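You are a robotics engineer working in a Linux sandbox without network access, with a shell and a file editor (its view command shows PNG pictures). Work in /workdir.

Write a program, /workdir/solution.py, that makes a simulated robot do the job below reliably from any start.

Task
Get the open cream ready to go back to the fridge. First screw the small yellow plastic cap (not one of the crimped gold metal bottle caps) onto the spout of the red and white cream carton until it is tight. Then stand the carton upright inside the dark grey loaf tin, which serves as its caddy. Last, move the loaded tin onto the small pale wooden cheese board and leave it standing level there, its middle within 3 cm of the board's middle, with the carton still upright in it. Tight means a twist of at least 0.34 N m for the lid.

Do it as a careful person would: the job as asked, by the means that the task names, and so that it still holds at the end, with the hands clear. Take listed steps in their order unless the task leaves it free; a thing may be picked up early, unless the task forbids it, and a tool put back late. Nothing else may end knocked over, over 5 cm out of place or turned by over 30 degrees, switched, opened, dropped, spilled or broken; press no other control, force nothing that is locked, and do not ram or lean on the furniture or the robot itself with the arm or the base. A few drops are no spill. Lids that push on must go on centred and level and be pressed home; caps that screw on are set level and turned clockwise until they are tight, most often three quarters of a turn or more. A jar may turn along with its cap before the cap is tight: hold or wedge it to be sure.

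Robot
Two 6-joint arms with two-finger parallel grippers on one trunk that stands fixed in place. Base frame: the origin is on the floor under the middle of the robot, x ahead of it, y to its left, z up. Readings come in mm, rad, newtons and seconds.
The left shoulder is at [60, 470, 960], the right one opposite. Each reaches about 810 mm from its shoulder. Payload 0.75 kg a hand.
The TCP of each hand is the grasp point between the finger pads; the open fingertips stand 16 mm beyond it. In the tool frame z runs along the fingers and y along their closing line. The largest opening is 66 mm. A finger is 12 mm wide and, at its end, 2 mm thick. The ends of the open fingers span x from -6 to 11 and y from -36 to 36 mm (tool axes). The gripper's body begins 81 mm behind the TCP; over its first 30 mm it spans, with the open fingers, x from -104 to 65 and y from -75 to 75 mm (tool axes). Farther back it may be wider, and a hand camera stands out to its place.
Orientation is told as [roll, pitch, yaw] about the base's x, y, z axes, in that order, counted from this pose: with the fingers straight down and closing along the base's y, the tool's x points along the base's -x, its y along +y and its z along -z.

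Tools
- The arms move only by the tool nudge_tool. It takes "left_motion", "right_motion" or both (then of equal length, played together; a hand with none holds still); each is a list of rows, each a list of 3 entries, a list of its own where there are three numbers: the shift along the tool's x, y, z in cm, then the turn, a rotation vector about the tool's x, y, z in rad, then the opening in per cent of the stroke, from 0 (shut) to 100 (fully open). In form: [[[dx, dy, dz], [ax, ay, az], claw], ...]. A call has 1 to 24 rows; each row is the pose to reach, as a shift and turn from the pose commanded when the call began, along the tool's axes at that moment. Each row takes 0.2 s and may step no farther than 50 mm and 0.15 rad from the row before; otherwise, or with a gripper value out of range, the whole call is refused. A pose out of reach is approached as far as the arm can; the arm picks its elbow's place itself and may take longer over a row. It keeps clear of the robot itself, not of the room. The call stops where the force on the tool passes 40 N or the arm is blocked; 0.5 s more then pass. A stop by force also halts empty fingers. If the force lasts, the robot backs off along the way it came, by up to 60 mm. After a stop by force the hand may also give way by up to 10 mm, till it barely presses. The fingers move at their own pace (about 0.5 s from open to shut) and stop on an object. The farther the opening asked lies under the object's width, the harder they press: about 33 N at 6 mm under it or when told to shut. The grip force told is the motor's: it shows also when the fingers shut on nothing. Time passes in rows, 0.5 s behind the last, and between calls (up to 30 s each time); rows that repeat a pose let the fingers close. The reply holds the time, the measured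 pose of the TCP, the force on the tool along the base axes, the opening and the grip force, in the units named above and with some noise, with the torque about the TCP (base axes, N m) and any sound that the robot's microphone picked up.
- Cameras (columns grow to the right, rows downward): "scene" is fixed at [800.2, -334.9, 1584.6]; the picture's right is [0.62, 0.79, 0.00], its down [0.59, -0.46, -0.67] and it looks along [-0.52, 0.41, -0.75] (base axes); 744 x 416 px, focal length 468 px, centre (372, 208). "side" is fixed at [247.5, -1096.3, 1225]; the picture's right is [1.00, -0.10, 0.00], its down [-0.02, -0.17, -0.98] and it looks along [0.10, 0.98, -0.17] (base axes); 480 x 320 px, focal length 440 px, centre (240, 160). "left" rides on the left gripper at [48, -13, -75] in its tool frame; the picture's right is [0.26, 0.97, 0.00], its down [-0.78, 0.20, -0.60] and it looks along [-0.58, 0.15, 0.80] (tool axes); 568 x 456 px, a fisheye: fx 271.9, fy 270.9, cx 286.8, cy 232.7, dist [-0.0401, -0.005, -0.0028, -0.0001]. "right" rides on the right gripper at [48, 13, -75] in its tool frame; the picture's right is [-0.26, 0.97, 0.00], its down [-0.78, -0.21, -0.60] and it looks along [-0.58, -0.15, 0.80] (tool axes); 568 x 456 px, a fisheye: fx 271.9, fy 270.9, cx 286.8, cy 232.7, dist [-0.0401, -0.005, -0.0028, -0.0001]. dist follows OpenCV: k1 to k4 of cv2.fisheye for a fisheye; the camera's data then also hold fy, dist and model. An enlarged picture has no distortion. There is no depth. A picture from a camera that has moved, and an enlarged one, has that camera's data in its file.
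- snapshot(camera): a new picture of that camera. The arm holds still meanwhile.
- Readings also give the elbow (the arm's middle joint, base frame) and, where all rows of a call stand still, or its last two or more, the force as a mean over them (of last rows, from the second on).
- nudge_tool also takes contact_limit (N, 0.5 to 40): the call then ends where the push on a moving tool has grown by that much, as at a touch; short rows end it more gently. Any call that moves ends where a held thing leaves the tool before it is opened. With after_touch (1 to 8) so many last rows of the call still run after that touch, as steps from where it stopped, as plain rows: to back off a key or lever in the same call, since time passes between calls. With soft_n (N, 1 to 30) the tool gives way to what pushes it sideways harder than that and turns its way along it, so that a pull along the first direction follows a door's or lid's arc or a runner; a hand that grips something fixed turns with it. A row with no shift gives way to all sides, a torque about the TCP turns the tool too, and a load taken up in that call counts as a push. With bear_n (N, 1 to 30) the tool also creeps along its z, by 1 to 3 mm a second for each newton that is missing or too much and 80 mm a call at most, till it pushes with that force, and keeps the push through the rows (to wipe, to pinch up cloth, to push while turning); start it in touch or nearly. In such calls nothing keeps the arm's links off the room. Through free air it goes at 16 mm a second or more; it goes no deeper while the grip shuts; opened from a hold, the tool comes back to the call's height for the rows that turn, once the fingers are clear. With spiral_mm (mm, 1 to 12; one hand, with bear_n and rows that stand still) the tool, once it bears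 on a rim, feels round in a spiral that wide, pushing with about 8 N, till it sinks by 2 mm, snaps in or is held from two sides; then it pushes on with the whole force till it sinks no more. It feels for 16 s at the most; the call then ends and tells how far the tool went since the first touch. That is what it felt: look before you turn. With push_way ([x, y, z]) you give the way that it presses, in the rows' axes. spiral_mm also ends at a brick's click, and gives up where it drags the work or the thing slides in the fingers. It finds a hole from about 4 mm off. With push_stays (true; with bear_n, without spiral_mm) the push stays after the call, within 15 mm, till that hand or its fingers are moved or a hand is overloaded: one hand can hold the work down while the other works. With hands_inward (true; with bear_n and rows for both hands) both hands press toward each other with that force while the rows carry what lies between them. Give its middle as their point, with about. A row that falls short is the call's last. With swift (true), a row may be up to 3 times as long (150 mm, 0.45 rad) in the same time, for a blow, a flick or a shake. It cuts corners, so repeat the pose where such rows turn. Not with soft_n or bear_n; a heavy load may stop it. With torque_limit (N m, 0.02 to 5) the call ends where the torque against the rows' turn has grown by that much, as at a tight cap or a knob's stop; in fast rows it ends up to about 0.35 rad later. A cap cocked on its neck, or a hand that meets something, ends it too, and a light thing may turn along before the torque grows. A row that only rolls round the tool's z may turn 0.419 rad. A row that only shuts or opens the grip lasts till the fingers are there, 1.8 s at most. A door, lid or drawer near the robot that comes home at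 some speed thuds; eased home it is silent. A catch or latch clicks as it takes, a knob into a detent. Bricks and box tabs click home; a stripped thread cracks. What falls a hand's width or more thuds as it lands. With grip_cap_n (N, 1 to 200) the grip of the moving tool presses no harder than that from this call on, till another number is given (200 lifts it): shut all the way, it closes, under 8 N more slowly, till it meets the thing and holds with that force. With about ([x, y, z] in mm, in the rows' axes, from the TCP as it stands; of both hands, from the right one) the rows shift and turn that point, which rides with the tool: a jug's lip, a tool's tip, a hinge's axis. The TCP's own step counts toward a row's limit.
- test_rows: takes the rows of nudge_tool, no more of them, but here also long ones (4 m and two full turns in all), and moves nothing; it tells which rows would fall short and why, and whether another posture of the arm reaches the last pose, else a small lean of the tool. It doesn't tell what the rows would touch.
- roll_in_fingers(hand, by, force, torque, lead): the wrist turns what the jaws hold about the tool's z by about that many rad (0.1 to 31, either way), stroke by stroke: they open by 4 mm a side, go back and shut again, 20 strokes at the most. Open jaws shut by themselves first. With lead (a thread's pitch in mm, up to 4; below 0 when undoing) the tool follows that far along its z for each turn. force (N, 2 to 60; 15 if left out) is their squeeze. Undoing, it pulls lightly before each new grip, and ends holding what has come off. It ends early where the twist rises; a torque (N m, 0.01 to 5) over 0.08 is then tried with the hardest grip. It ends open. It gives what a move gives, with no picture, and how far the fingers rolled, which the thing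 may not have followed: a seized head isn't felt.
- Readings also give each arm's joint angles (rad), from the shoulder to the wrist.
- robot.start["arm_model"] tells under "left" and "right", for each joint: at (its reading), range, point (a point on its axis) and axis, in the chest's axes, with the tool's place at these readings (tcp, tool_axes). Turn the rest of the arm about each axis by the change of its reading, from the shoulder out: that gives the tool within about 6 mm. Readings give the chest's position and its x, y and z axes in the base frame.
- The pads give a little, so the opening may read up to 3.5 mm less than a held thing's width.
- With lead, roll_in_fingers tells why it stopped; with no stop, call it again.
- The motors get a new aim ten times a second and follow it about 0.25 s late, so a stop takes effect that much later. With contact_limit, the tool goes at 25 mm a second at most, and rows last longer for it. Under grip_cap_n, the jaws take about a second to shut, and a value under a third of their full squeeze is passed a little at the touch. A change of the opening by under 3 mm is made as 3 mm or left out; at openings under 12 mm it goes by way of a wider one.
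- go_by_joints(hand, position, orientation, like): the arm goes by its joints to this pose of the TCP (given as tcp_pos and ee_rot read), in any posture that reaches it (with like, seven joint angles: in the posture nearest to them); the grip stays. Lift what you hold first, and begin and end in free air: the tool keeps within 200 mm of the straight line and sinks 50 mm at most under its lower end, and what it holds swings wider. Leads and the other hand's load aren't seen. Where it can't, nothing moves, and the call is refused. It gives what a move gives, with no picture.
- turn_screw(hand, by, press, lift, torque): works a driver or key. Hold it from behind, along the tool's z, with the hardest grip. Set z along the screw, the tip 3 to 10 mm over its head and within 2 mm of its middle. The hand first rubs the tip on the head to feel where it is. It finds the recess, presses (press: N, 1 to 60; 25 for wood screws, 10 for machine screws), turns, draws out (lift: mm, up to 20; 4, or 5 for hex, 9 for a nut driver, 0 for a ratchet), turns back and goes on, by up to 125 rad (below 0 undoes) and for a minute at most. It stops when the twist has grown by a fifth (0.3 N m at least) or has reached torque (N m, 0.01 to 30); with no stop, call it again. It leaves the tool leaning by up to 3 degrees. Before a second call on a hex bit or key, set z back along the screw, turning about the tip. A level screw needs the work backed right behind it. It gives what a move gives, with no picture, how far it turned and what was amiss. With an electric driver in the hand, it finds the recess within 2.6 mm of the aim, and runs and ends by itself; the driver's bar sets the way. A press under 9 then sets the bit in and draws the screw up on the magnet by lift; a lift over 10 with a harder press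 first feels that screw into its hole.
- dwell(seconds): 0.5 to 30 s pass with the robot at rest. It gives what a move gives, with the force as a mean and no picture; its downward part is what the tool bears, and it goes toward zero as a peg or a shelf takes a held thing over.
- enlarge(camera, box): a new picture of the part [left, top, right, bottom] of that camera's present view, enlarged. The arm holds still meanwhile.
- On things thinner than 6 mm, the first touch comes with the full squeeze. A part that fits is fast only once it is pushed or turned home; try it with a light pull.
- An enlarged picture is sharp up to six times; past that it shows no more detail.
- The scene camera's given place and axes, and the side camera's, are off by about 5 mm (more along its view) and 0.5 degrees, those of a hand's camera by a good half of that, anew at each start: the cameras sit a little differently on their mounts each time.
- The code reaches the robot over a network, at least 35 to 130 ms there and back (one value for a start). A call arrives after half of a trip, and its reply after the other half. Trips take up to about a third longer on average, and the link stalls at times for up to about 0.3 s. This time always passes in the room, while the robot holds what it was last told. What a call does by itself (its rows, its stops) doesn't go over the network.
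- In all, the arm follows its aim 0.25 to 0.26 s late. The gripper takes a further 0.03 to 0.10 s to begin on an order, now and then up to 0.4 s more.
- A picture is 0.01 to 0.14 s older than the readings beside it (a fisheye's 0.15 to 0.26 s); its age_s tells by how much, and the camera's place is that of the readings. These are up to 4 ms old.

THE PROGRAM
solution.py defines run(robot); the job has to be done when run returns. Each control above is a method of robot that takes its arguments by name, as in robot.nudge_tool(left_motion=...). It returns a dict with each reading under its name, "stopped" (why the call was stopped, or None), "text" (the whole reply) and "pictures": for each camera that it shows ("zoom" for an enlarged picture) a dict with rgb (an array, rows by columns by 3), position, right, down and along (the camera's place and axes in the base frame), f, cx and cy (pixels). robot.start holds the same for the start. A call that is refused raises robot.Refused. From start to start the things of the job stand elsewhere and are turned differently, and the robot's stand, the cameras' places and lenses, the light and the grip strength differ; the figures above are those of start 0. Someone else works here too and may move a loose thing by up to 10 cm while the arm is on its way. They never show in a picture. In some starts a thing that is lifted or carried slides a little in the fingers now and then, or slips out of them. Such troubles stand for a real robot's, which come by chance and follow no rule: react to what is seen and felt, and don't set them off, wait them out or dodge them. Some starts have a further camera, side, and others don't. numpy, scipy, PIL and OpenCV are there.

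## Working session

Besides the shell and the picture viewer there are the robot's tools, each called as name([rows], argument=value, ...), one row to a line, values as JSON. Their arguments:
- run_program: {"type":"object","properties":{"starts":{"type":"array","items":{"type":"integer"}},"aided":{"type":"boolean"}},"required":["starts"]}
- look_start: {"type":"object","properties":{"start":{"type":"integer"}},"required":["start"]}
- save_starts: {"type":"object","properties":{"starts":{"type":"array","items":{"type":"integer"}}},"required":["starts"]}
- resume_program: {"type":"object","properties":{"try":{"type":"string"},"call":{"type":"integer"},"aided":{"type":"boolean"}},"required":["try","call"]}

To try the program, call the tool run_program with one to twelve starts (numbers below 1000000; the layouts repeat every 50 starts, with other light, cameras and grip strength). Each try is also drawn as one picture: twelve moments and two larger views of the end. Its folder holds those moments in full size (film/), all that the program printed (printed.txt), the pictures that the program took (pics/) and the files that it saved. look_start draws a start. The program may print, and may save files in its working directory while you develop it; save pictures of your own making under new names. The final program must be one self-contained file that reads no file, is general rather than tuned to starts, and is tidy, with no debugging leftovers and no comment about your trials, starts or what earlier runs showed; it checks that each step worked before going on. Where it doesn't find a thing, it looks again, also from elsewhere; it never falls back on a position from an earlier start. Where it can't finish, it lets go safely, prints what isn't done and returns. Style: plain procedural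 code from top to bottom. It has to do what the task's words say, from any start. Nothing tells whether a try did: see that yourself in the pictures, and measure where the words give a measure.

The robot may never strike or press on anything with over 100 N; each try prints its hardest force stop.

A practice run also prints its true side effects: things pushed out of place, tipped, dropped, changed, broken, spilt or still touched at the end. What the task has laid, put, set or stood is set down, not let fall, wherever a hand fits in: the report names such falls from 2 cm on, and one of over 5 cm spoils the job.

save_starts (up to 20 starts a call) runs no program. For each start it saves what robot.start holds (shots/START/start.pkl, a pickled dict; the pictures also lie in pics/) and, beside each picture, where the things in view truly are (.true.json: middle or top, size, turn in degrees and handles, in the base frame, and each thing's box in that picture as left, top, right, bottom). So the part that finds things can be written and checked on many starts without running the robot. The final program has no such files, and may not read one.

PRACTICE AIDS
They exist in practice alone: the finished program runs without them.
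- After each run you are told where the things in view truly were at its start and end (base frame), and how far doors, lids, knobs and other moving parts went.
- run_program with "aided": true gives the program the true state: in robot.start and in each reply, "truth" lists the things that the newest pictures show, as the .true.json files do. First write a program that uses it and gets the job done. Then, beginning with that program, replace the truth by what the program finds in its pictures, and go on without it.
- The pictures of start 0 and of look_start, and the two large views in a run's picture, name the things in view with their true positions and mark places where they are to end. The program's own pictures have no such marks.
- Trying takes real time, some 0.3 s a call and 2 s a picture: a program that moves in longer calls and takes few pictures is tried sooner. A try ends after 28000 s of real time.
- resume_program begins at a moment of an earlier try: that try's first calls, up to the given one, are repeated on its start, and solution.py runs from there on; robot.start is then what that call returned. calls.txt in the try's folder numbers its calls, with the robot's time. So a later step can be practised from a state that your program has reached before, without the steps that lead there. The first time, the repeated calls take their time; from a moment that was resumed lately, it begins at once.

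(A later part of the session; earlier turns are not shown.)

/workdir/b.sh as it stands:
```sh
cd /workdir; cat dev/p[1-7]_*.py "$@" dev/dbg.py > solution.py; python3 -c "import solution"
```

```bash
cd /workdir && sed -n 1331,1620p solution.py
```

```text
def best_place_in_tin(tin, held, poses):
    """Where in the tin the right hand can stand the carton: toward the end that leaves the best grasp on the tin."""
    options = []
    for along in (55, -55):
        p = placed(tin, np.array([along, 0.0, TIN_FLOOR]))
        onward = best_tin_move(tin, on_board(), {**standing(), "carton": (p, tin[1])})[0]
        for turn in np.radians(np.arange(0, 360, 7.5)):
            goal = (p, tin[1] @ rot_z(turn))
            tool = tool_for(goal, held)
            merit = min(ease_of("right", tool, backed_off(tool, 70), shifted(tool, 95 * UP)) / 0.17, 1.2)
            if merit > 0:
                merit = min(merit, *(grasp_room(backed_off(tool, back), STROKE, "carton", poses) / 12 for back in (0, 35, 70)))
                options.append((min(merit - 0.3 * abs(np.sin(2 * turn)), onward + 0.2) + 0.1 * merit, goal))
    return best_of(options, lambda goal: route("right", shifted(tool_for(goal, held), OVER_RIM * UP)))


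# ---------------------------------------------------------------- finding things

# Places of the left hand (x, y, heading, lean), mirrored for the right one.
LOOKOUTS = np.array([(380, 135, -1.2, 0.03), (330, 130, -0.6, 0.1), (420, 280, -0.3, 0.2), (430, 40, -1.0, 0.55),
                     (325, 65, -0.3, 0.28), (280, 280, -0.5, 0.0), (490, 380, -0.7, 0.1), (510, 200, -0.2, 0.4)])


def look(camera, *wanted):
    """Take a picture with a hand's camera, a fixed one or the "zoom"; return the wanted things that it does not show."""
    view = hand_view(camera) if camera in arms else room_view(camera) if camera in cameras else enlarged_view(wanted)
    if camera in arms:
        if arms[camera]["load"] in IN_HAND:
            measure_load(view)
        for hand in arms:
            hide_load(view, hand)
    seen = see(view, wanted, [name for name in things if name not in wanted])
    return [name for name in wanted if name not in seen]


def park(hand):
    goal = (np.array([175.0, 290 * MIRROR[hand], 1070.0]), pointing(-0.75 * MIRROR[hand], 0.1))
    if np.linalg.norm(hand_pose(hand)[0] - goal[0]) > 30:
        travel(hand, goal, width=STROKE, pace=45)


def look_over(hand, place, *wanted):
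    """Look at the table from above, from one of the lookouts; after each trouble they lie a little differently."""
    x, y, heading, lean = LOOKOUTS[place] + np.sin(state["troubles"] * np.array([2.1, 3.7, 4.9, 0])) * [15, 25, 0.3, 0]
    travel(hand, (np.array([x, y * MIRROR[hand], 1080.0]), pointing(heading * MIRROR[hand], lean)), width=STROKE, pace=45)
    return look(hand, *wanted)


def find(*names, first=None):
    """Look for things with one camera after another as they stand, then with each free hand from place after place.

    That gets round what hides them and round the lamps' glare on the table."""
    free = [hand for hand in ("left", "right") if arms[hand]["load"] is None]
    for camera in dict.fromkeys([first or "scene", "scene", "zoom", *free]):
        names = names and look(camera, *names)
    for hand in free if "cap" in names or "carton" in names else free[::-1]:
        if names:
            if OTHER[hand] in free:
                park(OTHER[hand])
            for place in range(len(LOOKOUTS)):
                names = names and look_over(hand, place, *names)
                if place % 2:
                    names = names and look("zoom", *names)
            park(hand)
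    if names:
        state["lost"] |= set(names)
        raise Trouble(f"the {names[0]} was not found")


def watch_board():
    """See whether the board is still where it was; under the tin it is searched for only if its edges have gone."""
    if board_covered():
        view = enlarged_view(["board"])
        if measure(view, ["board"])["score"]["board"] < 0.3:
            search(view, "board", FOUND["board"])
    else:
        find("board", first="zoom")


def survey():
    """Find all four things in two pictures at least, and learn from them how far each hand is from where it is read."""
    names = ["tin", "carton", "board", "cap"]
    look("scene", *names)
    state["lost"] |= set(names)
    for hand in arms:
        park(hand)
    names = look("zoom", *names)
    if "side" in cameras:
        look("side")
    for hand in ("right", "left"):
        park(OTHER[hand])
        for place in range(4):
            names = look_over(hand, place, *names)
            if np.trace(state["covariance"][np.ix_(arms[hand]["slots"][3:6], arms[hand]["slots"][3:6])]) < np.radians(2.4) ** 2:
                break
    find(*names)


# ---------------------------------------------------------------- taking, carrying and setting down

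WIDTH = {"cap": CAP_WIDTH, "carton": STROKE, "fallen carton": STROKE, "tin": TIN_WIDTH}
STAGES = {"cap": (50, 16), "carton": (80, 45), "fallen carton": (85, 55), "tin": (80, 48)}
WEIGHT = {"cap": 0.0, "carton": 2.5, "fallen carton": 2.5, "tin": 3.5}
SQUEEZE = {"cap": 200, "carton": 15, "fallen carton": 15, "tin": 200}
HELD_OPENING = {"cap": (21.0, 30.0), "carton": (48.0, 61.0), "fallen carton": (48.0, 61.0), "tin": (1.0, 14.0)}
SYMMETRY = {"cap": 1e-9, "carton": np.pi / 2, "fallen carton": 2 * np.pi, "tin": np.pi}


def chosen(option, what):
    merit, choice = option
    if merit < 0.1:
        raise Trouble(f"there is no room to {what}")
    return choice


def stayed(name, before):
    """Tell whether a thing is still about where it was, and keep counting its turn from the same side."""
    if name not in standing():
        return False
    p, turn = things[name]["pose"][0], wrap(yaw_of(things[name]["pose"]) - yaw_of(before), SYMMETRY[name])
    things[name]["pose"] = (p, rot_z(turn) @ before[1])
    return flat(p - before[0]) < 14 and abs(turn) < 0.15


def check_hold(hand):
    name = arms[hand]["load"]
    if name and not HELD_OPENING[name][0] < opening(hand) < HELD_OPENING[name][1]:
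        state["lost"] |= set(arms[hand]["held"])
        arms[hand].update(load=None, held={}, weight=0.0)
        raise Trouble(f"the {name} is not in the {hand} hand")


def close_on(hand, name, tool):
    """Grip a thing, which centres it between the fingers; a carton in the tin rides along."""
    miss = relative(hand_pose(hand), tool)[0] * [1, 0, 1]
    names = [name] + ["carton"] * (name == "tin" and inside(things["carton"]["pose"][0], "tin"))
    held = {other: shifted(relative(tool, things[other]["pose"]), miss) for other in names}
    arms[hand].update(load=name, held=held, gripped=dict(held))
    grip(hand, 0, grip_cap_n=SQUEEZE[name])
    check_hold(hand)


def take(hand, name, tool):
    """Come up to a grasp in stages, measuring the thing anew at each, and grip it. False if it has been moved."""
    planned = things[name]["pose"]
    grasp = relative(planned, tool)
    far, near = STAGES[name]
    travel(hand, backed_off(tool, far), width=WIDTH[name])
    for onward in ([near], [0.85 * near, 0]):
        hidden = all([look(camera, name) for camera in ["scene"] * (name == "tin") + [hand]])
        if hidden:
            go(hand, backed_off(tool, far + 30), pace=15)
            find(name, first=hand)
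        if not stayed(name, planned):
            return False
        tool = compose(things[name]["pose"], grasp)
        if hidden:
            travel(hand, backed_off(tool, far), width=WIDTH[name])
        go(hand, *(backed_off(tool, distance) for distance in onward), pace=15 if onward[-1] else 8)
    if name == "cap":
        sink(hand, min(hand_pose(hand)[0][2] - tool[0][2], 3.0) + 3.5)
    close_on(hand, name, tool)
    return True


def let_go(hand):
    """Open the fingers, note where the load stands and draw back."""
    arm, q, gripped = arms[hand], read_joints(hand), arms[hand]["load"]
    grip(hand, WIDTH[gripped])
    for name in list(arm["held"]):
        held = arm["held"].pop(name)
        p, R = compose(true_pose(hand, q), held)
        things[name]["pose"] = (at_height(p, level_at(name, p)), rot_z(yaw_of((p, R))))
        link = link_of(lambda change: compose(true_pose(hand, q, arm["offsets"] + change), held), 9)
        tie(state["covariance"], name, arm, link, 4.0, 0.05)
    arm["load"] = None
    go(hand, backed_off(hand_pose(hand), STAGES[gripped][0]), pace=15)


def watch_load(hand):
    """See how the cap or the carton now sits in the fingers."""
    if arms[hand]["load"] in IN_HAND:
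        measure_load(hand_view(hand))


def lift(hand, height=16.0):
    go(hand, shifted(hand_pose(hand), height * UP), pace=8, weight=sum(WEIGHT[name] for name in arms[hand]["held"]))
    watch_load(hand)


def tool_at(hand, goal):
    """The hand's pose that puts its load at a goal."""
    return tool_for(goal, arms[hand]["held"][arms[hand]["load"]])


def carry(hand, goal, clearance=16.0):
    travel(hand, shifted(tool_at(hand, goal), clearance * UP), pace=20 if arms[hand]["load"] == "cap" else 13)
    watch_load(hand)


def set_down(hand, goal):
    """Lower the load from above a goal till it stands, and let go."""
    tool = tool_at(hand, goal)
    go(hand, (at_height(tool[0], hand_pose(hand)[0][2] - 2), tool[1]), shifted(tool, 12 * UP), pace=12, ease=False)
    go(hand, shifted(tool, -3 * UP), pace=3, weight=0.0, free=False)
    let_go(hand)


def on_table_below(name):
    pose = pose_of(name)
    return at_height(pose[0], TABLE), rot_z(yaw_of(pose))


def put(hand, goal, height=16.0):
    lift(hand, height)
    carry(hand, goal)
    set_down(hand, goal)


def move_carton(target):
    tool, goal = chosen(best_carton_move(things["carton"]["pose"], target, obstacles("left")), "move the carton")
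    if take("left", "carton", tool):
        put("left", goal)


def raise_carton():
    """Stand the fallen carton up again, or first lay it where there is room for that."""
    pose, poses = things["fallen carton"]["pose"], standing()
    option = best_raising(pose, poses)
    at_once = option[0] > 0.35
    hand, tool, goal = chosen(option if at_once else best_relaying(pose, poses), "stand the carton up again")
    park(OTHER[hand])
    if not take(hand, "fallen carton", tool):
        return
    if at_once:
        arms[hand].update(load="carton", held={"carton": compose(arms[hand]["held"]["fallen carton"], LYING)})
        things["carton"]["pose"], things["fallen carton"]["pose"] = goal, None
        state["lost"].add("fallen carton")
    put(hand, goal, 60.0 if at_once else 35.0)
    find("carton" if at_once else "fallen carton", first=hand)


def shift_tin(target):
    hand, tool, goal = chosen(best_tin_move(things["tin"]["pose"], target, standing()), "take the tin")
    park(OTHER[hand])
    if take(hand, "tin", tool):
        put(hand, goal)
        park(hand)
        find("tin")


def make_room():
    """Move one thing, so that one hand can hold the carton while the other picks up the cap and screws it on."""
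    poses = standing()
    merit, spot = best_work_spot(without(poses, "carton"))
    if merit > 0.62:
        return move_carton(spot)
    spots = work_spots(without(poses, "carton", "cap"))
    if "cap" in poses and spots and spots[0][0] > 0.75:
        merit, choice = best_cap_move(poses, spots[0][1])
        if merit > 0.3:
            if take("left", "cap", choice[0]):
                put("left", choice[1])
            return
    if poses["tin"][0][1] > -115 or not spots:
        shift_tin((np.array([poses["tin"][0][0], min(poses["tin"][0][1] - 40, -130), TABLE]), rot_z(np.pi / 2)))
    else:
        move_carton(max((spot for _, spot in spots), key=lambda spot: min(flat(spot[0] - pose[0]) for pose in poses.values())))


def hold_carton():
    """Take the carton from the side with the right hand, after making room for that if need be."""
    merit, tool = best_hold(things["carton"]["pose"], without(standing(), "carton"))
    if merit < 0.45:
        park("right")
        make_room()
    else:
        park("left")
        if take("right", "carton", tool) and not measure_load(hand_view("right")):
            raise Trouble("the carton does not sit in the hand as it should")


# ---------------------------------------------------------------- screwing the cap on

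FIRST_ROLL, LAST_ROLL = -2.85, 2.8
SEATED, HOME = -2.2, -5.3
TIGHTENING = 0.42


def cap_from_spout(height):
```

```bash
cd /workdir && sed -n 1621,1945p solution.py
```

```text
    """Where the cap's lower edge is from the middle of the spout's rim, as the holding hand's camera sees both.

    It is looked for near this height, and the offset along the line of sight is left out. None if no cap shows."""
    view = hand_view("right")
    if not measure_load(view):
        raise Trouble("the carton does not sit in the hand as it should")
    p, R = pose_of("carton")
    spout = p + SPOUT_TOP * R[:, 2]
    sight = spout - eye_pose(view)[0]
    axes = rot_z(np.arctan2(sight[1], sight[0]))

    def place(x):
        return [relative(eye_pose(view), (spout + height * UP + axes @ (x[:3] * [0.5, 3.0, 3.5]),
                                          rot_about(axes[:, :2] @ (x[3:] * [0.07, 0.04])) @ R))]

    x, _, [score] = fit_outlines(view, [cap_side_outline], place, 5)
    return height * UP + axes @ (x[:3] * [0.0, 3.0, 3.5]) if score > 0.2 else None


def cap_height():
    offset = cap_from_spout(-3.0)
    return np.inf if offset is None else offset[2]


def screwing_pose(spout, roll):
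    return pointing(bearing("left", spout), 0.0, roll + arms["left"]["offsets"][5])


def find_spout():
    """Measure the held cap and the spout in one picture of the left hand."""
    view = hand_view("left")
    if not measure_load(view):
        raise Trouble("the cap does not sit in the hand as it should")
    hide_load(view, "left")
    result = measure(view, ["carton"], {"carton": things["carton"]["pose"]})
    if result["score"]["carton"] > STILL_THERE["carton"]:
        accept(result)
    elif not search(view, "carton"):
        raise Trouble("the spout is not where it was")
    return things["carton"]["pose"][0] + SPOUT_TOP * UP


def set_cap_on():
    """Set the cap level on the spout, feel about with it till it drops over the rim, and bear on it lightly.

    The left hand's camera gives the aim; the right hand's corrects it and tells the cap's height."""
    spout = things["carton"]["pose"][0] + SPOUT_TOP * UP
    R = screwing_pose(spout, FIRST_ROLL)
    travel("left", (spout + 45 * UP - 22 * R[:, 0], R))
    spout = find_spout()
    on_rim = spout - R @ arms["left"]["held"]["cap"][0]
    go("left", (on_rim + 20 * UP, R), (on_rim + 7 * UP, R), pace=8)
    line_up("left", spout - pose_of("cap")[0])
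    offset = cap_from_spout(pose_of("cap")[0][2] - spout[2])
    if offset is None:
        offset = pose_of("cap")[0] - spout
    line_up("left", -offset)
    sink("left", offset[2] + 4)
    for size in np.linspace(0.026, 0.05, 5):
        offset = cap_from_spout(-1.5)
        if offset is None or offset[2] < SEATED:
            break
        feel_about("left", -offset, size)
        sink("left", 1)
    sink("left", 6)
    check_hold("left")


def twist_felt():
    return float(-reading("left", "moment") @ read_pose("left")[1][:, 2])


def turn_cap(idle):
    """Turn the cap clockwise in ever smaller steps; tell whether it got tight before the wrist's end."""
    while twist_felt() < idle + TIGHTENING:
        if read_joints("left")[5] > LAST_ROLL:
            return False
        if twist("left", float(np.clip((idle + TIGHTENING + 0.05 - twist_felt()) / 1.5, 0.05, 0.28))):
            raise Trouble("the left hand was stopped while turning the cap")
        check_hold("left")
    return True


def leave_cap_on():
    """Let go of the cap on the spout; from now on it is part of the carton."""
    grip("left", CAP_WIDTH)
    arms["left"].update(load=None, held={})
    things["cap"]["pose"], things["carton"]["outline"], state["cap"] = None, closed_carton_outline, "loose"
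    go("left", shifted(hand_pose("left"), 45 * UP), pace=12)


def screw_on():
    """Seat the held cap and turn it; where it rides on the rim or jams high up, turn it back and aim anew."""
    for _ in range(4):
        set_cap_on()
        twist("left", 0.8)
        if cap_height() < SEATED:
            tight = turn_cap(min(twist_felt(), 0.12))
            if not tight or cap_height() < HOME:
                leave_cap_on()
                state["cap"] = "tight" if tight else "loose"
                return
        twist("left", FIRST_ROLL - 0.1 - read_joints("left")[5])
        go("left", shifted(hand_pose("left"), 25 * UP), pace=8)
    raise Trouble("the cap does not take the thread")


def turn_further():
    """Grip the cap where it sits on the spout and go on turning; one that is not on the thread is lifted off."""
    height = cap_height()
    if height == np.inf:
        things["carton"]["outline"], state["cap"] = open_carton_outline, "off"
        state["lost"].add("cap")
        raise Trouble("the cap is not on the spout")
    R = screwing_pose(things["carton"]["pose"][0], -1.5)
    for distance in (50, 18):
        travel("left", (things["carton"]["pose"][0] + (SPOUT_TOP + height + 16 + distance) * UP - R[:, 0], R), width=CAP_WIDTH)
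        result = measure(hand_view("left"), ["carton"], {"carton": things["carton"]["pose"]})
        if result["score"]["carton"] > STILL_THERE["carton"]:
            accept(result)
    things["cap"]["pose"] = (things["carton"]["pose"][0] + (SPOUT_TOP + height) * UP, np.eye(3))
    tool = (things["cap"]["pose"][0] + 16 * UP - R[:, 0], R)
    go("left", shifted(tool, 15 * UP), tool, pace=6)
    line_up("left", tool[0] - hand_pose("left")[0])
    sink("left", hand_pose("left")[0][2] - tool[0][2])
    close_on("left", "cap", tool)
    if height > SEATED:
        things["cap"]["pose"], things["carton"]["outline"], state["cap"] = state["cap's place"], open_carton_outline, "off"
        go("left", shifted(hand_pose("left"), 25 * UP), pace=8)
        return
    sink("left", 4)
    tight = turn_cap(0.08) and cap_height() < HOME
    leave_cap_on()
    state["cap"] = "tight" if tight else "loose"


def close_carton():
    """Take the next step toward a tight cap."""
    if state["cap"] == "off" and things["cap"]["pose"] is None and arms["left"]["load"] is None:
        find("cap")
    elif arms["right"]["load"] is None:
        hold_carton()
    elif arms["left"]["load"]:
        screw_on()
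    elif state["cap"] == "loose":
        turn_further()
    else:
        state["cap's place"] = things["cap"]["pose"]
        take("left", "cap", chosen(best_cap_grasp(things["cap"]["pose"], obstacles("left")), "pick up the cap"))


# ---------------------------------------------------------------- the tin and the board

def carton_in_tin():
    return arms["right"]["load"] != "carton" and inside(things["carton"]["pose"][0], "tin")


def tin_on_board():
    return "tin" in standing() and flat(things["tin"]["pose"][0] - things["board"]["pose"][0]) < 20


def has_slid():
    """Tell whether the carton has slid down in the right hand's fingers since they gripped it."""
    now, at_first = (relative(arms["right"][hold]["carton"], ORIGIN)[0][2] for hold in ("held", "gripped"))
    return now > at_first + 10


def stand_anew():
    """Take a carton that has slipped into the tin, and stand it on the tin's floor clear of the walls."""
    tin = things["tin"]["pose"]
    merit, tool = best_hold(things["carton"]["pose"], without(standing(), "carton"))
    if merit > 0.2:
        if not take("right", "carton", tool):
            return
        p, R = things["carton"]["pose"]
        lift("right")
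        set_down("right", (placed(tin, np.array([np.clip(relative(tin, (p, R))[0][0], -55, 55), 0.0, TIN_FLOOR])), R))
        find("carton", "tin", first="right")
    state["stood"] = True


def load_tin():
    """Take the next step toward standing the carton in the tin; if it slides in the fingers, set it down for a new grip."""
    if arms["right"]["load"] is None:
        return stand_anew() if carton_in_tin() else hold_carton()
    park("left")
    lift("right")
    place = place_to_rise(things["carton"]["pose"], arms["right"]["held"]["carton"], obstacles("right"))
    if place and not has_slid():
        carry("right", place)
    if not has_slid():
        lift("right", TIN_FLOOR + TIN_HEIGHT)
    if has_slid():
        return set_down("right", on_table_below("carton"))
    for _ in range(4):
        tin = things["tin"]["pose"]
        goal = chosen(best_place_in_tin(tin, arms["right"]["held"]["carton"], obstacles("right")), "stand the carton in the tin")
        carry("right", goal, OVER_RIM)
        find("tin", first="right")
        if stayed("tin", tin):
            set_down("right", compose(things["tin"]["pose"], relative(tin, goal)))
            state["stood"] = True
            return find("carton", "tin", first="right")
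    raise Trouble("the tin was never where it had been seen")


def serve_tin():
    """Take the loaded tin by its wall and carry it onto the board in short steps, watching the board and the hold.

    A wider opening tells that the tin has slid till its thick rim caught, where it hangs with its far side dipped:
    then it is set down for a new grip, or carried higher if it is over the board already."""
    hand, tool, _ = chosen(best_tin_move(things["tin"]["pose"], on_board(), standing()), "take the tin")
    park(OTHER[hand])
    if not take(hand, "tin", tool):
        return
    lift(hand)
    gripped, hanging = arms[hand]["gripped"], False
    for _ in range(20):
        if opening(hand) > 6.2 and not hanging:
            arms[hand]["held"] = {name: shifted(pose, -16 * gripped["tin"][1][:, 2]) for name, pose in gripped.items()}
            hanging = True
        watch_board()
        board, below = things["board"]["pose"], on_table_below("tin")
        rest, turn = board[0] - below[0], wrap(yaw_of(board) - yaw_of(below), np.pi)
        if hanging and distance_to(placed(below, thing_points("tin")), "board", board) > 3:
            set_down(hand, below)
            return find("tin", "carton", first=hand)
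        if max(flat(rest), 80 * abs(turn)) < 6:
            return set_down(hand, (board[0] + BOARD_HEIGHT * UP, rot_z(turn) @ below[1]))
        clear = pose_of("tin")[0][2] > TABLE + BOARD_HEIGHT + (22 if hanging else 8)
        share = clear * min(1.0, 35 / max(flat(rest), 150 * abs(turn)))
        carry(hand, (below[0] + share * rest + BOARD_HEIGHT * UP, rot_z(share * turn) @ below[1]), 42.0 if hanging else 22.0)
    raise Trouble("the tin did not get over the board")


# ---------------------------------------------------------------- the job

def clear_hand(hand):
    """Set down what the hand holds where it was taken, and draw it back."""
    name = arms[hand]["load"]
    if name == "cap" and np.linalg.norm(pose_of("cap")[0] - pose_of("carton")[0] - SPOUT_TOP * UP) < 14:
        leave_cap_on()
    elif name and np.linalg.norm(pose_of(name)[0] - things[name]["pose"][0]) < 10:
        let_go(hand)
    elif name:
        put(hand, things[name]["pose"])
    elif hand_pose(hand)[0][2] < 1040:
        grip(hand, max(opening(hand), TIN_WIDTH))
        move(hand, backed_off(hand_pose(hand), 60), pace=15)
    park(hand)


def clear_hands():
    for hand in arms:
        clear_hand(hand)


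def give_up(hand):
    """Leave nothing in the hand; if its load cannot be put back, lower it where it is till it rests."""
    try:
        clear_hand(hand)
    except Exception as trouble:
        print("trouble:", trouble)
        up = read_pose(hand)[1][2]
        if arms[hand]["load"]:
            p = pose_of(arms[hand]["load"])[0]
            drop = p[2] - level_at(arms[hand]["load"], p) + 8
            nudge(hand, [(-up * drop * k / 20, np.zeros(3)) for k in range(1, 21)], contact_limit=20)
            grip(hand, WIDTH[arms[hand]["load"]])
            arms[hand].update(load=None, held={})
        nudge(hand, [(np.array([0, 0, -15.0 * k]), np.zeros(3)) for k in range(1, 6)])


def look_around():
    watch_board()
    find("tin", "fallen carton" if "fallen carton" in standing() else "carton", *["cap"] * (state["cap"] == "off"))


def undone():
    steps = {"the cap is not screwed on tight": state["cap"] == "tight",
             "the carton does not stand in the tin": all(things[name]["pose"] for name in ("carton", "tin")) and carton_in_tin(),
             "the tin does not stand on the board": all(things[name]["pose"] for name in ("tin", "board")) and tin_on_board()}
    return [step for step, done in steps.items() if not done]


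def next_step():
    """Do what the state of things calls for; True once the job is seen to be done."""
    if "fallen carton" in standing():
        raise_carton()
    elif state["cap"] != "tight":
        close_carton()
    elif not (carton_in_tin() and state["stood"]):
        load_tin()
    elif not tin_on_board():
        serve_tin()
    else:
        clear_hands()
        look_around()
        return not undone()
    return False


def run(robot):
    set_up(robot)
    chores = [survey]
    for _ in range(70):
        try:
            if chores:
                chores[0]()
                chores.pop(0)
            elif next_step():
                return print("done")
        except Exception as trouble:
            print("trouble:", trouble)
            chores, state["troubles"] = [clear_hands, look_around], state["troubles"] + 1
            if state["troubles"] > 8:
                break
    for hand in arms:
        give_up(hand)
    print("not done:", "; ".join(undone()) or "the result could not be checked")
```

```bash
cd /workdir && python3 -c "import solution" && python3 -m pyflakes solution.py 2>&1 | head; grep -n "open(\|pickle\|truth\|import " solution.py; md5sum solution.py; cp solution.py dev_old/final_1.py
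```

```text
python3.13: No module named pyflakes
1:from itertools import product
3:import cv2
4:import numpy as np
5:from scipy.linalg import block_diag
6:from scipy.spatial.transform import Rotation
11358b099fb38b1778e1972c4102224b  solution.py
```

run_program(starts=[32,33,34,35,36,37,38,39,40,41,42,43])

```text
start 32: the program ran to its end; ended at 576 s after 329 calls; force stops 38, the hardest at 40 N; side effects: none; picture: runs/051_start32/film.png
truly, at the start (base frame, mm): light cream carton middle [446.0, 242.0, 926.0], turned 68.0 degrees; loaf tin top [407.0, 56.0, 864.0], turned 90.0 degrees; loaf tin middle [407.0, 56.0, 895.0], turned 90.0 degrees; cheese board middle [575.0, 46.0, 872.0], turned 90.0 degrees; lid middle [470.0, 306.0, 865.0], turned 90.0 degrees
truly, at the end (base frame, mm): light cream carton middle [390.0, -181.0, 930.0], turned -64.0 degrees; loaf tin top [408.0, -140.0, 864.0], turned 72.0 degrees; loaf tin middle [408.0, -140.0, 895.0], turned 72.0 degrees; cheese board middle [575.0, 46.0, 872.0], turned 90.0 degrees; lid middle [390.0, -181.0, 995.0], turned -133.0 degrees
trouble: the left hand was stopped: stopped in row 11 (left hand): the force on the tool passed its limit at 40 N (the readings are from after the stop); the commanded pose is now the measured one
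trouble: the left hand was stopped: stopped in row 8 (left hand): the force on the tool passed its limit at 40 N (the readings are from after the stop); the commanded pose is now the measured one
trouble: the left hand was stopped: stopped in row 6 (left hand): the force on the tool passed its limit at 40 N (the readings are from after the stop); the commanded pose is now the measured one
trouble: the left hand was stopped: stopped in row 12 (left hand): the force on the tool passed its limit at 40 N (the readings are from after the stop); the commanded pose is now the measured one
trouble: the left hand was stopped: stopped in row 6 (left hand): the force on the tool passed its limit at 40 N (the readings are from after the stop); the commanded pose is now the measured one
trouble: the left hand was stopped: stopped in row 7 (left hand): the force on the tool passed its limit at 40 N (the readings are from after the stop); the commanded pose is now the measured one
trouble: the left hand was stopped: stopped in row 6 (left hand): the force on the tool passed its limit at 40 N (the readings are from after the stop); the commanded pose is now the measured one
trouble: the left hand was stopped: stopped in row 5 (left hand): the force on the tool passed its limit at 40 N (the readings are from after the stop); the commanded pose is now the measured one
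trouble: the left hand was stopped: stopped in row 9 (left hand): the force on the tool passed its limit at 40 N (the readings are from after the stop); the commanded pose is now the measured one
not done: the tin does not stand on the board

start 33: the program ran to its end; ended at 210 s after 126 calls; force stops 1, the hardest at 40 N; side effects: none; picture: runs/051_start33/film.png
truly, at the start (base frame, mm): light cream carton middle [482.0, 296.0, 926.0], turned -165.0 degrees; loaf tin top [381.0, -66.0, 864.0], turned 90.0 degrees; loaf tin middle [381.0, -66.0, 895.0], turned 90.0 degrees; cheese board middle [525.0, 8.0, 872.0], turned 90.0 degrees; lid middle [420.0, 268.0, 865.0], turned 90.0 degrees; crown cap middle [615.0, -564.0, 863.0], turned 90.0 degrees; walnut middle [635.0, -395.0, 875.0], turned 90.0 degrees
truly, at the end (base frame, mm): light cream carton middle [512.0, -43.0, 955.0], turned 81.0 degrees; loaf tin top [528.0, 7.0, 889.0], turned 87.0 degrees; loaf tin middle [528.0, 7.0, 920.0], turned 87.0 degrees; cheese board middle [525.0, 8.0, 872.0], turned 90.0 degrees; lid middle [512.0, -43.0, 1020.0], turned -114.0 degrees
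done

start 34: the program ran to its end; ended at 218 s after 131 calls; force stops 0; side effects: none; picture: runs/051_start34/film.png
truly, at the start (base frame, mm): light cream carton middle [490.0, 140.0, 926.0], turned 108.0 degrees; loaf tin top [376.0, -127.0, 864.0], turned 90.0 degrees; loaf tin middle [376.0, -127.0, 895.0], turned 90.0 degrees; cheese board middle [525.0, -60.0, 872.0], turned 90.0 degrees; lid middle [420.0, 200.0, 865.0], turned 90.0 degrees
truly, at the end (base frame, mm): light cream carton middle [523.0, -2.0, 955.0], turned 92.0 degrees; loaf tin top [531.0, -63.0, 889.0], turned 93.0 degrees; loaf tin middle [531.0, -63.0, 920.0], turned 93.0 degrees; cheese board middle [525.0, -60.0, 872.0], turned 90.0 degrees
done

start 35: the program ran to its end; ended at 299 s after 179 calls; force stops 0; side effects: none; picture: runs/051_start35/film.png
truly, at the start (base frame, mm): light cream carton middle [519.0, 288.0, 926.0], turned -77.0 degrees; loaf tin top [362.0, 34.0, 864.0], turned 90.0 degrees; loaf tin middle [362.0, 34.0, 895.0], turned 90.0 degrees; cheese board middle [525.0, 11.0, 872.0], turned 90.0 degrees; lid middle [420.0, 271.0, 865.0], turned 90.0 degrees; butter dish middle [650.0, 131.0, 872.0], turned 90.0 degrees; crown cap middle [615.0, -564.0, 863.0], turned 90.0 degrees; walnut middle [635.0, -395.0, 875.0], turned 90.0 degrees; cream jug middle [780.0, 228.0, 910.0], turned 90.0 degrees
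truly, at the end (base frame, mm): light cream carton middle [515.0, 65.0, 955.0], turned -176.0 degrees; loaf tin top [525.0, 15.0, 889.0], turned 93.0 degrees; loaf tin middle [525.0, 15.0, 920.0], turned 93.0 degrees; cheese board middle [525.0, 11.0, 872.0], turned 90.0 degrees; lid middle [515.0, 65.0, 1020.0], turned -58.0 degrees
done

start 36: the program ran to its end; ended at 231 s after 136 calls; force stops 0; side effects: none; picture: runs/051_start36/film.png
truly, at the start (base frame, mm): light cream carton middle [529.0, 84.0, 926.0], turned 102.0 degrees; loaf tin top [366.0, -106.0, 864.0], turned 90.0 degrees; loaf tin middle [366.0, -106.0, 895.0], turned 90.0 degrees; cheese board middle [525.0, -137.0, 872.0], turned 90.0 degrees; lid middle [420.0, 123.0, 865.0], turned 90.0 degrees; kitchen scale tare button middle [615.0, 656.0, 879.0], slid to -0.0 (shut 0.0, open 2.0); kitchen scale middle [670.0, 570.0, 869.0], turned 180.0 degrees; butter dish middle [650.0, -17.0, 872.0], turned 90.0 degrees
truly, at the end (base frame, mm): light cream carton middle [520.0, -78.0, 955.0], turned 0.0 degrees; loaf tin top [525.0, -135.0, 889.0], turned 91.0 degrees; loaf tin middle [525.0, -135.0, 920.0], turned 91.0 degrees; cheese board middle [525.0, -137.0, 872.0], turned 90.0 degrees; lid middle [520.0, -78.0, 1020.0], turned -43.0 degrees
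truly, parts that move: kitchen scale tare button slides from 0 (shut) to 2 (open) mm: -0 at the start, -0 to -0 on the way, -0 at the end
done

start 37: the program ran to its end; ended at 213 s after 123 calls; force stops 0; side effects: none; picture: runs/051_start37/film.png
truly, at the start (base frame, mm): light cream carton middle [326.0, 168.0, 926.0], turned -10.0 degrees; loaf tin top [380.0, -113.0, 864.0], turned 90.0 degrees; loaf tin middle [380.0, -113.0, 895.0], turned 90.0 degrees; cheese board middle [525.0, -50.0, 872.0], turned 90.0 degrees; lid middle [420.0, 210.0, 865.0], turned 90.0 degrees; butter dish middle [650.0, 70.0, 872.0], turned 90.0 degrees
truly, at the end (base frame, mm): light cream carton middle [514.0, 5.0, 955.0], turned -89.0 degrees; loaf tin top [526.0, -51.0, 889.0], turned 91.0 degrees; loaf tin middle [526.0, -51.0, 920.0], turned 91.0 degrees; cheese board middle [525.0, -50.0, 872.0], turned 90.0 degrees; lid middle [514.0, 5.0, 1020.0], turned -53.0 degrees
done

start 38: the program ran to its end; ended at 213 s after 126 calls; force stops 0; side effects: none; picture: runs/051_start38/film.png
truly, at the start (base frame, mm): light cream carton middle [392.0, 143.0, 926.0], turned 110.0 degrees; loaf tin top [352.0, -223.0, 864.0], turned 90.0 degrees; loaf tin middle [352.0, -223.0, 895.0], turned 90.0 degrees; cheese board middle [525.0, -39.0, 872.0], turned 90.0 degrees; lid middle [420.0, 221.0, 865.0], turned 90.0 degrees; butter dish middle [650.0, 81.0, 872.0], turned 90.0 degrees
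truly, at the end (base frame, mm): light cream carton middle [516.0, 18.0, 955.0], turned 92.0 degrees; loaf tin top [528.0, -38.0, 889.0], turned 91.0 degrees; loaf tin middle [528.0, -38.0, 920.0], turned 91.0 degrees; cheese board middle [525.0, -39.0, 872.0], turned 90.0 degrees; lid middle [516.0, 18.0, 1020.0], turned -81.0 degrees
done

start 39: the program ran to its end; ended at 194 s after 118 calls; force stops 0; side effects: none; picture: runs/051_start39/film.png
truly, at the start (base frame, mm): light cream carton middle [466.0, 99.0, 926.0], turned 93.0 degrees; loaf tin top [374.0, -127.0, 864.0], turned 90.0 degrees; loaf tin middle [374.0, -127.0, 895.0], turned 90.0 degrees; cheese board middle [525.0, -101.0, 872.0], turned 90.0 degrees; lid middle [420.0, 159.0, 865.0], turned 90.0 degrees
truly, at the end (base frame, mm): light cream carton middle [516.0, -46.0, 955.0], turned 90.0 degrees; loaf tin top [526.0, -101.0, 889.0], turned 91.0 degrees; loaf tin middle [526.0, -101.0, 920.0], turned 91.0 degrees; cheese board middle [525.0, -101.0, 872.0], turned 90.0 degrees; lid middle [516.0, -46.0, 1020.0], turned -96.0 degrees
done

start 40: the program ran to its end; ended at 231 s after 136 calls; force stops 0; side effects: none; picture: runs/051_start40/film.png
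truly, at the start (base frame, mm): light cream carton middle [547.0, 202.0, 926.0], turned 103.0 degrees; loaf tin top [375.0, -34.0, 864.0], turned 90.0 degrees; loaf tin middle [375.0, -34.0, 895.0], turned 90.0 degrees; cheese board middle [525.0, -75.0, 872.0], turned 90.0 degrees; lid middle [420.0, 185.0, 865.0], turned 90.0 degrees; butter dish middle [650.0, 45.0, 872.0], turned 90.0 degrees; endive leaf middle [670.0, -93.0, 865.0], turned 148.0 degrees
truly, at the end (base frame, mm): light cream carton middle [514.0, -16.0, 955.0], turned 1.0 degrees; loaf tin top [525.0, -72.0, 889.0], turned 91.0 degrees; loaf tin middle [525.0, -72.0, 920.0], turned 91.0 degrees; cheese board middle [525.0, -75.0, 872.0], turned 90.0 degrees; lid middle [514.0, -16.0, 1020.0], turned -101.0 degrees
truly, parts that move: kitchen scale tare button slides from 0 (shut) to 2 (open) mm: -0 at the start, -0 to -0 on the way, -0 at the end; wind-up lantern switch turns from -25 (shut) to 25 (open) degrees: -25 at the start, -25 to -25 on the way, -25 at the end
done

start 41: the program ran to its end; ended at 204 s after 123 calls; force stops 0; side effects: none; picture: runs/051_start41/film.png
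truly, at the start (base frame, mm): light cream carton middle [516.0, 219.0, 926.0], turned -87.0 degrees; loaf tin top [411.0, -34.0, 864.0], turned 90.0 degrees; loaf tin middle [411.0, -34.0, 895.0], turned 90.0 degrees; cheese board middle [575.0, 31.0, 872.0], turned 90.0 degrees; lid middle [470.0, 291.0, 865.0], turned 90.0 degrees; butter dish middle [700.0, 151.0, 872.0], turned 90.0 degrees
truly, at the end (base frame, mm): light cream carton middle [565.0, -22.0, 955.0], turned -93.0 degrees; loaf tin top [577.0, 31.0, 889.0], turned 88.0 degrees; loaf tin middle [577.0, 31.0, 920.0], turned 88.0 degrees; cheese board middle [575.0, 31.0, 872.0], turned 90.0 degrees
done

start 42: the program ran to its end; ended at 204 s after 122 calls; force stops 0; side effects: none; picture: runs/051_start42/film.png
truly, at the start (base frame, mm): light cream carton middle [406.0, 44.0, 926.0], turned -57.0 degrees; loaf tin top [415.0, -179.0, 864.0], turned 90.0 degrees; loaf tin middle [415.0, -179.0, 895.0], turned 90.0 degrees; cheese board middle [575.0, -55.0, 872.0], turned 90.0 degrees; lid middle [470.0, 205.0, 865.0], turned 90.0 degrees
truly, at the end (base frame, mm): light cream carton middle [565.0, 4.0, 955.0], turned -87.0 degrees; loaf tin top [578.0, -56.0, 889.0], turned 92.0 degrees; loaf tin middle [578.0, -56.0, 920.0], turned 92.0 degrees; cheese board middle [575.0, -55.0, 872.0], turned 90.0 degrees
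done

start 43: the program ran to its end; ended at 210 s after 122 calls; force stops 0; side effects: none; picture: runs/051_start43/film.png
truly, at the start (base frame, mm): light cream carton middle [406.0, 192.0, 926.0], turned -5.0 degrees; loaf tin top [397.0, -156.0, 864.0], turned 90.0 degrees; loaf tin middle [397.0, -156.0, 895.0], turned 90.0 degrees; cheese board middle [559.0, 29.0, 872.0], turned 90.0 degrees; lid middle [470.0, 251.0, 865.0], turned 90.0 degrees
truly, at the end (base frame, mm): light cream carton middle [556.0, 85.0, 955.0], turned -118.0 degrees; loaf tin top [565.0, 26.0, 889.0], turned 93.0 degrees; loaf tin middle [565.0, 26.0, 920.0], turned 93.0 degrees; cheese board middle [559.0, 29.0, 872.0], turned 90.0 degrees; lid middle [556.0, 85.0, 1020.0], turned -89.0 degrees
done
```

```bash
cd /workdir && md5sum solution.py && ls runs/051_start32 && sed -n '1,5p' runs/051_start32/calls.txt | cut -c1-250 && grep -n -i "stop" runs/051_start32/calls.txt | cut -c1-200 | head -12; grep -n -i "stop" runs/051_start33/calls.txt | cut -c1-200 | head
```

```text
11358b099fb38b1778e1972c4102224b  solution.py
calls.txt
film
film.png
pics
printed.txt
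solution.py
1 0.1 s snapshot
2 5.2 s nudge_tool
3 7.8 s nudge_tool
4 7.9 s enlarge
5 11.8 s snapshot
```

View /workdir/runs/051_start32/film.png

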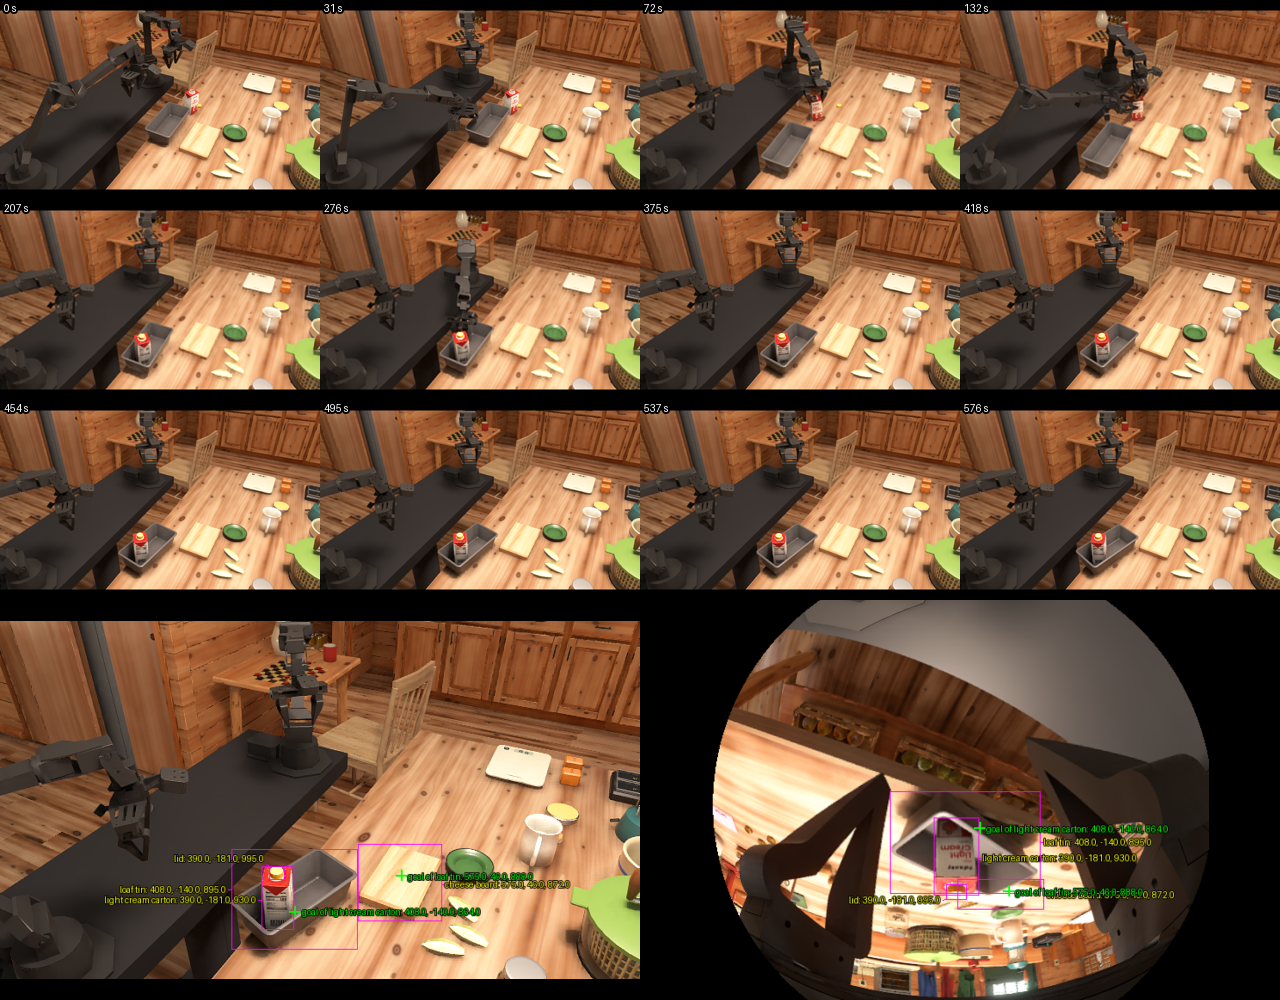

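```bash
cd /workdir && sh b.sh && cat dev/dbg.py | head -90 && cat dev/mock.py | head -120
```

```text
# ---- development aids
import pickle, time, copy, traceback, sys
np.set_printoptions(precision=1, suppress=True, linewidth=200)
import os
REAL = {}
LOG = []
TXT = []
NAMES = {'cap': 'lid', 'carton': 'light cream carton', 'tin': 'loaf tin', 'board': 'cheese board', 'fallen carton': 'light cream carton'}
def say(*a):
    TXT.append(f"[{state['reply'].get('time_s', 0):.0f} #{getattr(state.get('robot'), 'n', 0)}] " + ' '.join(f'{x:.2f}' if isinstance(x, (float, np.floating)) else str(x) for x in a))
def show(h, tag=''):
    r = state['reply']
    say(tag, h[0], 'p', hand_pose(h)[0], 'F', reading(h, 'force'), 'M', r[h + '_moment'], 'o', opening(h), 'g', r[h + '_grasp_force'], 'q5', float(np.degrees(read_joints(h)[5])), 
        [l[:130] for l in r['text'].split('\n') if not l.startswith(('left', 'right', 'chest', 'time_s', 'stops so'))] or '')
def truth_of(r, name):
    c = [t for t in r.get('truth', []) if t['name'] == NAMES[name] and 'centre' in t and t['centre'][0] < 760]
    return c[0] if c else None
def tell(*names):
    r = state['robot'].last
    x = [f"{n} {[int(v) for v in t['centre']]} y{t['yaw']:.0f} t{t['tilt']}" for n in names or list(NAMES)[:4] for t in [truth_of(r, n)] if t]
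    if x: say('   TRUE', *x)
def from_truth():
    for n in NAMES:
        t = truth_of(state['robot'].last, n)
        if t: put(n, (np.array([*t['centre'][:2], t['foot_top_z'][0]]), rot_z(np.radians(t['yaw']))), 5)
def snap():
    return copy.deepcopy(dict(arms=arms, cameras=cameras, things={n: dict(t, outline=t['outline'].__name__) for n, t in things.items()},
                              state={k: v for k, v in state.items() if k not in ('robot', 'reply')}))
def unsnap(s):
    s = copy.deepcopy(s); arms.update(s['arms']); cameras.clear(); cameras.update(s['cameras']); state['lost'] = {n for n, t in s['things'].items() if t['pose'] is None}; state['troubles'] = 0; state['stood'] = False; [a.setdefault('gripped', dict(a['held'])) for a in arms.values()]; state.update(s['state'])
    things.update({n: dict(t, outline=globals()[t['outline']]) for n, t in s['things'].items()})
    if 'fallen carton' not in s['things']:
        k = len(state['covariance']); state['covariance'] = block_diag(state['covariance'], np.eye(3)); state['lost'].add('fallen carton')
        things['fallen carton'] = dict(outline=fallen_carton_outline, pose=None, slots=k + np.arange(3))
class Spy:
    def __init__(s, robot):
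        s.r = robot; s.start = s.last = robot.start; s.Refused = robot.Refused; s.n = 0; s.keep('start', {}, robot.start, snap())
    def keep(s, name, kw, r, before):
        r = dict(r); r['pictures'] = {c: dict(p, rgb=cv2.imencode('.jpg', p['rgb'], [cv2.IMWRITE_JPEG_QUALITY, 97, cv2.IMWRITE_JPEG_SAMPLING_FACTOR, cv2.IMWRITE_JPEG_SAMPLING_FACTOR_444])[1]) for c, p in r.get('pictures', {}).items()}
        LOG.append(dict(n=s.n, name=name, kw=kw, r=r, snap=before))
    def __getattr__(s, name):
        def call(**kw):
            before = snap(); t0 = os.times().elapsed; r = getattr(s.r, name)(**kw); REAL[name] = REAL.get(name, 0) + os.times().elapsed - t0; s.n += 1; s.last = r; s.keep(name, kw, r, before)
            if r.get('stopped'): say('STOPPED', str(r['stopped'])[:150])
            return r
        return call
_accept = accept
def accept(res):
    _accept(res); r = getattr(state['robot'], 'last', {})
    def one(n):
        t = truth_of(r, n); p = things[n]['pose']
        return f"{n} {p[0][:2]} {np.degrees(yaw_of(p)):.0f} q{res['score'][n]:.2f}" + (f" e{p[0][:2] - t['centre'][:2]}" if t else '')
    say('  seen', getattr(state['robot'], 'n', 0) and LOG[-1]['kw'].get('camera') + '+' * ('box' in LOG[-1]['kw']), *[one(n) for n in res['score']])
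_measure_load = measure_load
def measure_load(view):
    arm = view['owner']; a = arm['held'][arm['load']]; s = _measure_load(view); b = arm['held'][arm['load']]
    say('  load', arm['load'], state['dbg'][0], 'moved', b[0] - a[0], np.degrees(rot_vector(b[1] @ a[1].T)), 'tilt', np.degrees((hand_pose(view['hand'])[1] @ b[1])[:2, 2])); return s
_run = globals().get('run')
def run(robot):
    try: _run(Spy(robot))
    except Exception: TXT.append(traceback.format_exc()); print(traceback.format_exc()[-400:])
    finally:
        say('REAL', {k: int(v) for k, v in REAL.items()}, 'cpu', time.process_time())
        pickle.dump(LOG, open('log.pkl', 'wb')); open('trace.txt', 'w').write('\n'.join(TXT) + '\n')
def restore(robot, name, n):
    "the program's state just after call n"
    L = pickle.load(open(f'/workdir/runs/{name}/log.pkl', 'rb'))
    unsnap(([e for e in L if e['n'] > n][:1] or L[-1:])[0]['snap'])
    for h in arms: arms[h]['claw'] = [x for x in L if x['n'] <= n][-1]['snap']['arms'][h]['claw']
    state.update(robot=robot, reply=robot.start if 'left_opening' in robot.start else [x['r'] for x in L if x['n'] <= n and 'left_opening' in x['r']][-1]); robot.n = n
def zoom(robot, cam, P, half=70):
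    pic = robot.start['pictures'].get(cam)
    if pic is None: return
    v = make_view(dict(pic, rgb=np.zeros((4, 4, 3), np.uint8))); v['owner'] = {'offsets': np.zeros(6)}; u, w = project(v, P)
    W, H = (744, 416) if cam == 'scene' else (480, 320); b = half * H / W
    u = np.clip(u, half, W - half); w = np.clip(w, b, H - b)
    robot.enlarge(camera=cam, box=[int(u - half), int(w - b), int(u + half), int(w + b)])
"kinematic dry run of the planner on random layouts"
import sys; sys.path.insert(0,'/workdir'); sys.path.insert(0,'/workdir/dev')
import numpy as np, time, solution as S
from scipy.spatial.transform import Rotation
from tools import load, truth
np.set_printoptions(precision=0,suppress=True,linewidth=200)
class R: start=load(0); Refused=type('Refused',(Exception,),{}); last={}; n=0
S.calibrate_mount=lambda *a:None
OUT=[]
def setq(h,q):
    p,M=S.forward(h,q); r=S.state['reply']; r[h+'_tcp_pos']=p; r[h+'_ee_rot']=Rotation.from_matrix(M@S.DOWN).as_euler('xyz')
def move(hand,*poses,pace=35.,width=None,**k):
    path=S.plan(hand,S.hand_pose(hand),poses,pace) or S.plan(hand,S.hand_pose(hand),poses,pace,0.15)
    if path is None: raise S.Trouble(f'the {hand} hand cannot reach {np.round(poses[-1][0])}')
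    setq(hand,path[-1])
    if width is not None: S.state['reply'][hand+'_opening']=width
    if S.arms[hand]['load']=='tin': STAT.setdefault("lift",path[-1][1]); STAT["q1"]=max(STAT.get('q1',-9),path[-1][1]); STAT['q2']=min(STAT.get('q2',9),path[-1][2]); STAT['h']=hand[0]
def grip(hand,width,**k):
    n=S.arms[hand]['load']; S.state['reply'][hand+'_opening']={'cap':25,'carton':54,'tin':4,'fallen carton':54}[n] if width==0 else width
    if width==0: OUT.append(f'{hand[0]}:{n}')
def screw_on():
    spout=S.things['carton']['pose'][0]+S.SPOUT_TOP*S.UP; M=S.screwing_pose(spout,S.FIRST_ROLL)
    S.travel('left',(spout+45*S.UP-22*M[:,0],M)); S.go('left',(spout+15*S.UP,M)); q=S.read_joints('left'); q[5]=2.0; setq('left',q); S.leave_cap_on(); S.state['cap']='tight'
_chosen=S.chosen
def chosen(o,what):
    if o[0]<0.45: OUT.append(f'[{what} {o[0]:.2f}]')
    return _chosen(o,what)
STAT={}
def patch():
    S.move=move; S.grip=grip; S.look=lambda *a:[]; S.measure_load=lambda v:True; S.hand_view=lambda h:None; S.watch_board=lambda:None; S.sink=lambda *a:None
    S.show=S.tell=S.say=lambda *a:None; S.screw_on=screw_on; S.chosen=chosen
def layout(seed):
    g=np.random.default_rng(seed)
    while True:
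        b=np.array([525 if g.random()<.6 else g.uniform(494,575),g.uniform(-140,40)]); cap=b+[-105,260]
        t=np.array([b[0]-g.uniform(143,180),g.uniform(-257,116)]); c=np.array([g.uniform(335,545),g.uniform(20,310)])
        P={'board':(b,90),'cap':(cap,0),'tin':(t,90),'carton':(c,g.uniform(0,360))}
        if g.random()<.4:
            n=g.choice(['tin','tin','carton','cap','board']); a=g.uniform(0,7); P[n]=(P[n][0]+g.uniform(40,100)*np.array([np.cos(a),np.sin(a)]),P[n][1]+g.uniform(-15,15))
        P={n:(np.array([*p,860.]),S.rot_z(np.radians(a))) for n,(p,a) in P.items()}
        if min(p[0][0] for p in P.values())>330 and all(S.room(S.placed(P[n],S.thing_points(n)),S.without(P,n))>(12 if n in('cap','carton') else 5) for n in P): return P
def start(P):
    S.state.clear(); R.start=dict(load(0)); S.set_up(R); OUT.clear(); STAT.clear()
    for n in P: S.things[n]['pose']=P[n]
    S.state['lost']={'fallen carton'}
    for h in S.arms: S.park(h)
def finish():
    try:
        for k in range(14):
            if S.next_step(): return True
        OUT.append('LOOP')
    except S.Trouble as e: OUT.append('TROUBLE '+str(e))
if __name__=='__main__':
    patch(); bad=0; seeds=range(int(sys.argv[1]),int(sys.argv[2])) if len(sys.argv)>2 else [int(x) for x in sys.argv[1].split(',')]
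    for seed in seeds:
        P=layout(seed); t0=time.time(); start(P); ok=finish(); bad+=not ok
        if not ok or '[' in ' '.join(OUT) or len(OUT)>6 or STAT["lift"]>0.56:
            print(seed,*[f'{n} {P[n][0][:2]}' for n in P],'%.0f'%(np.degrees(S.yaw_of(P['carton']))%90),' '.join(OUT),STAT and '%s lift %.0f q1 %.0f q2 %.0f'%(STAT["h"],np.degrees(STAT["lift"]),np.degrees(STAT['q1']),np.degrees(STAT['q2'])),'%.0fs'%(time.time()-t0),flush=True)
    print('bad',bad,'of',len(seeds))
```

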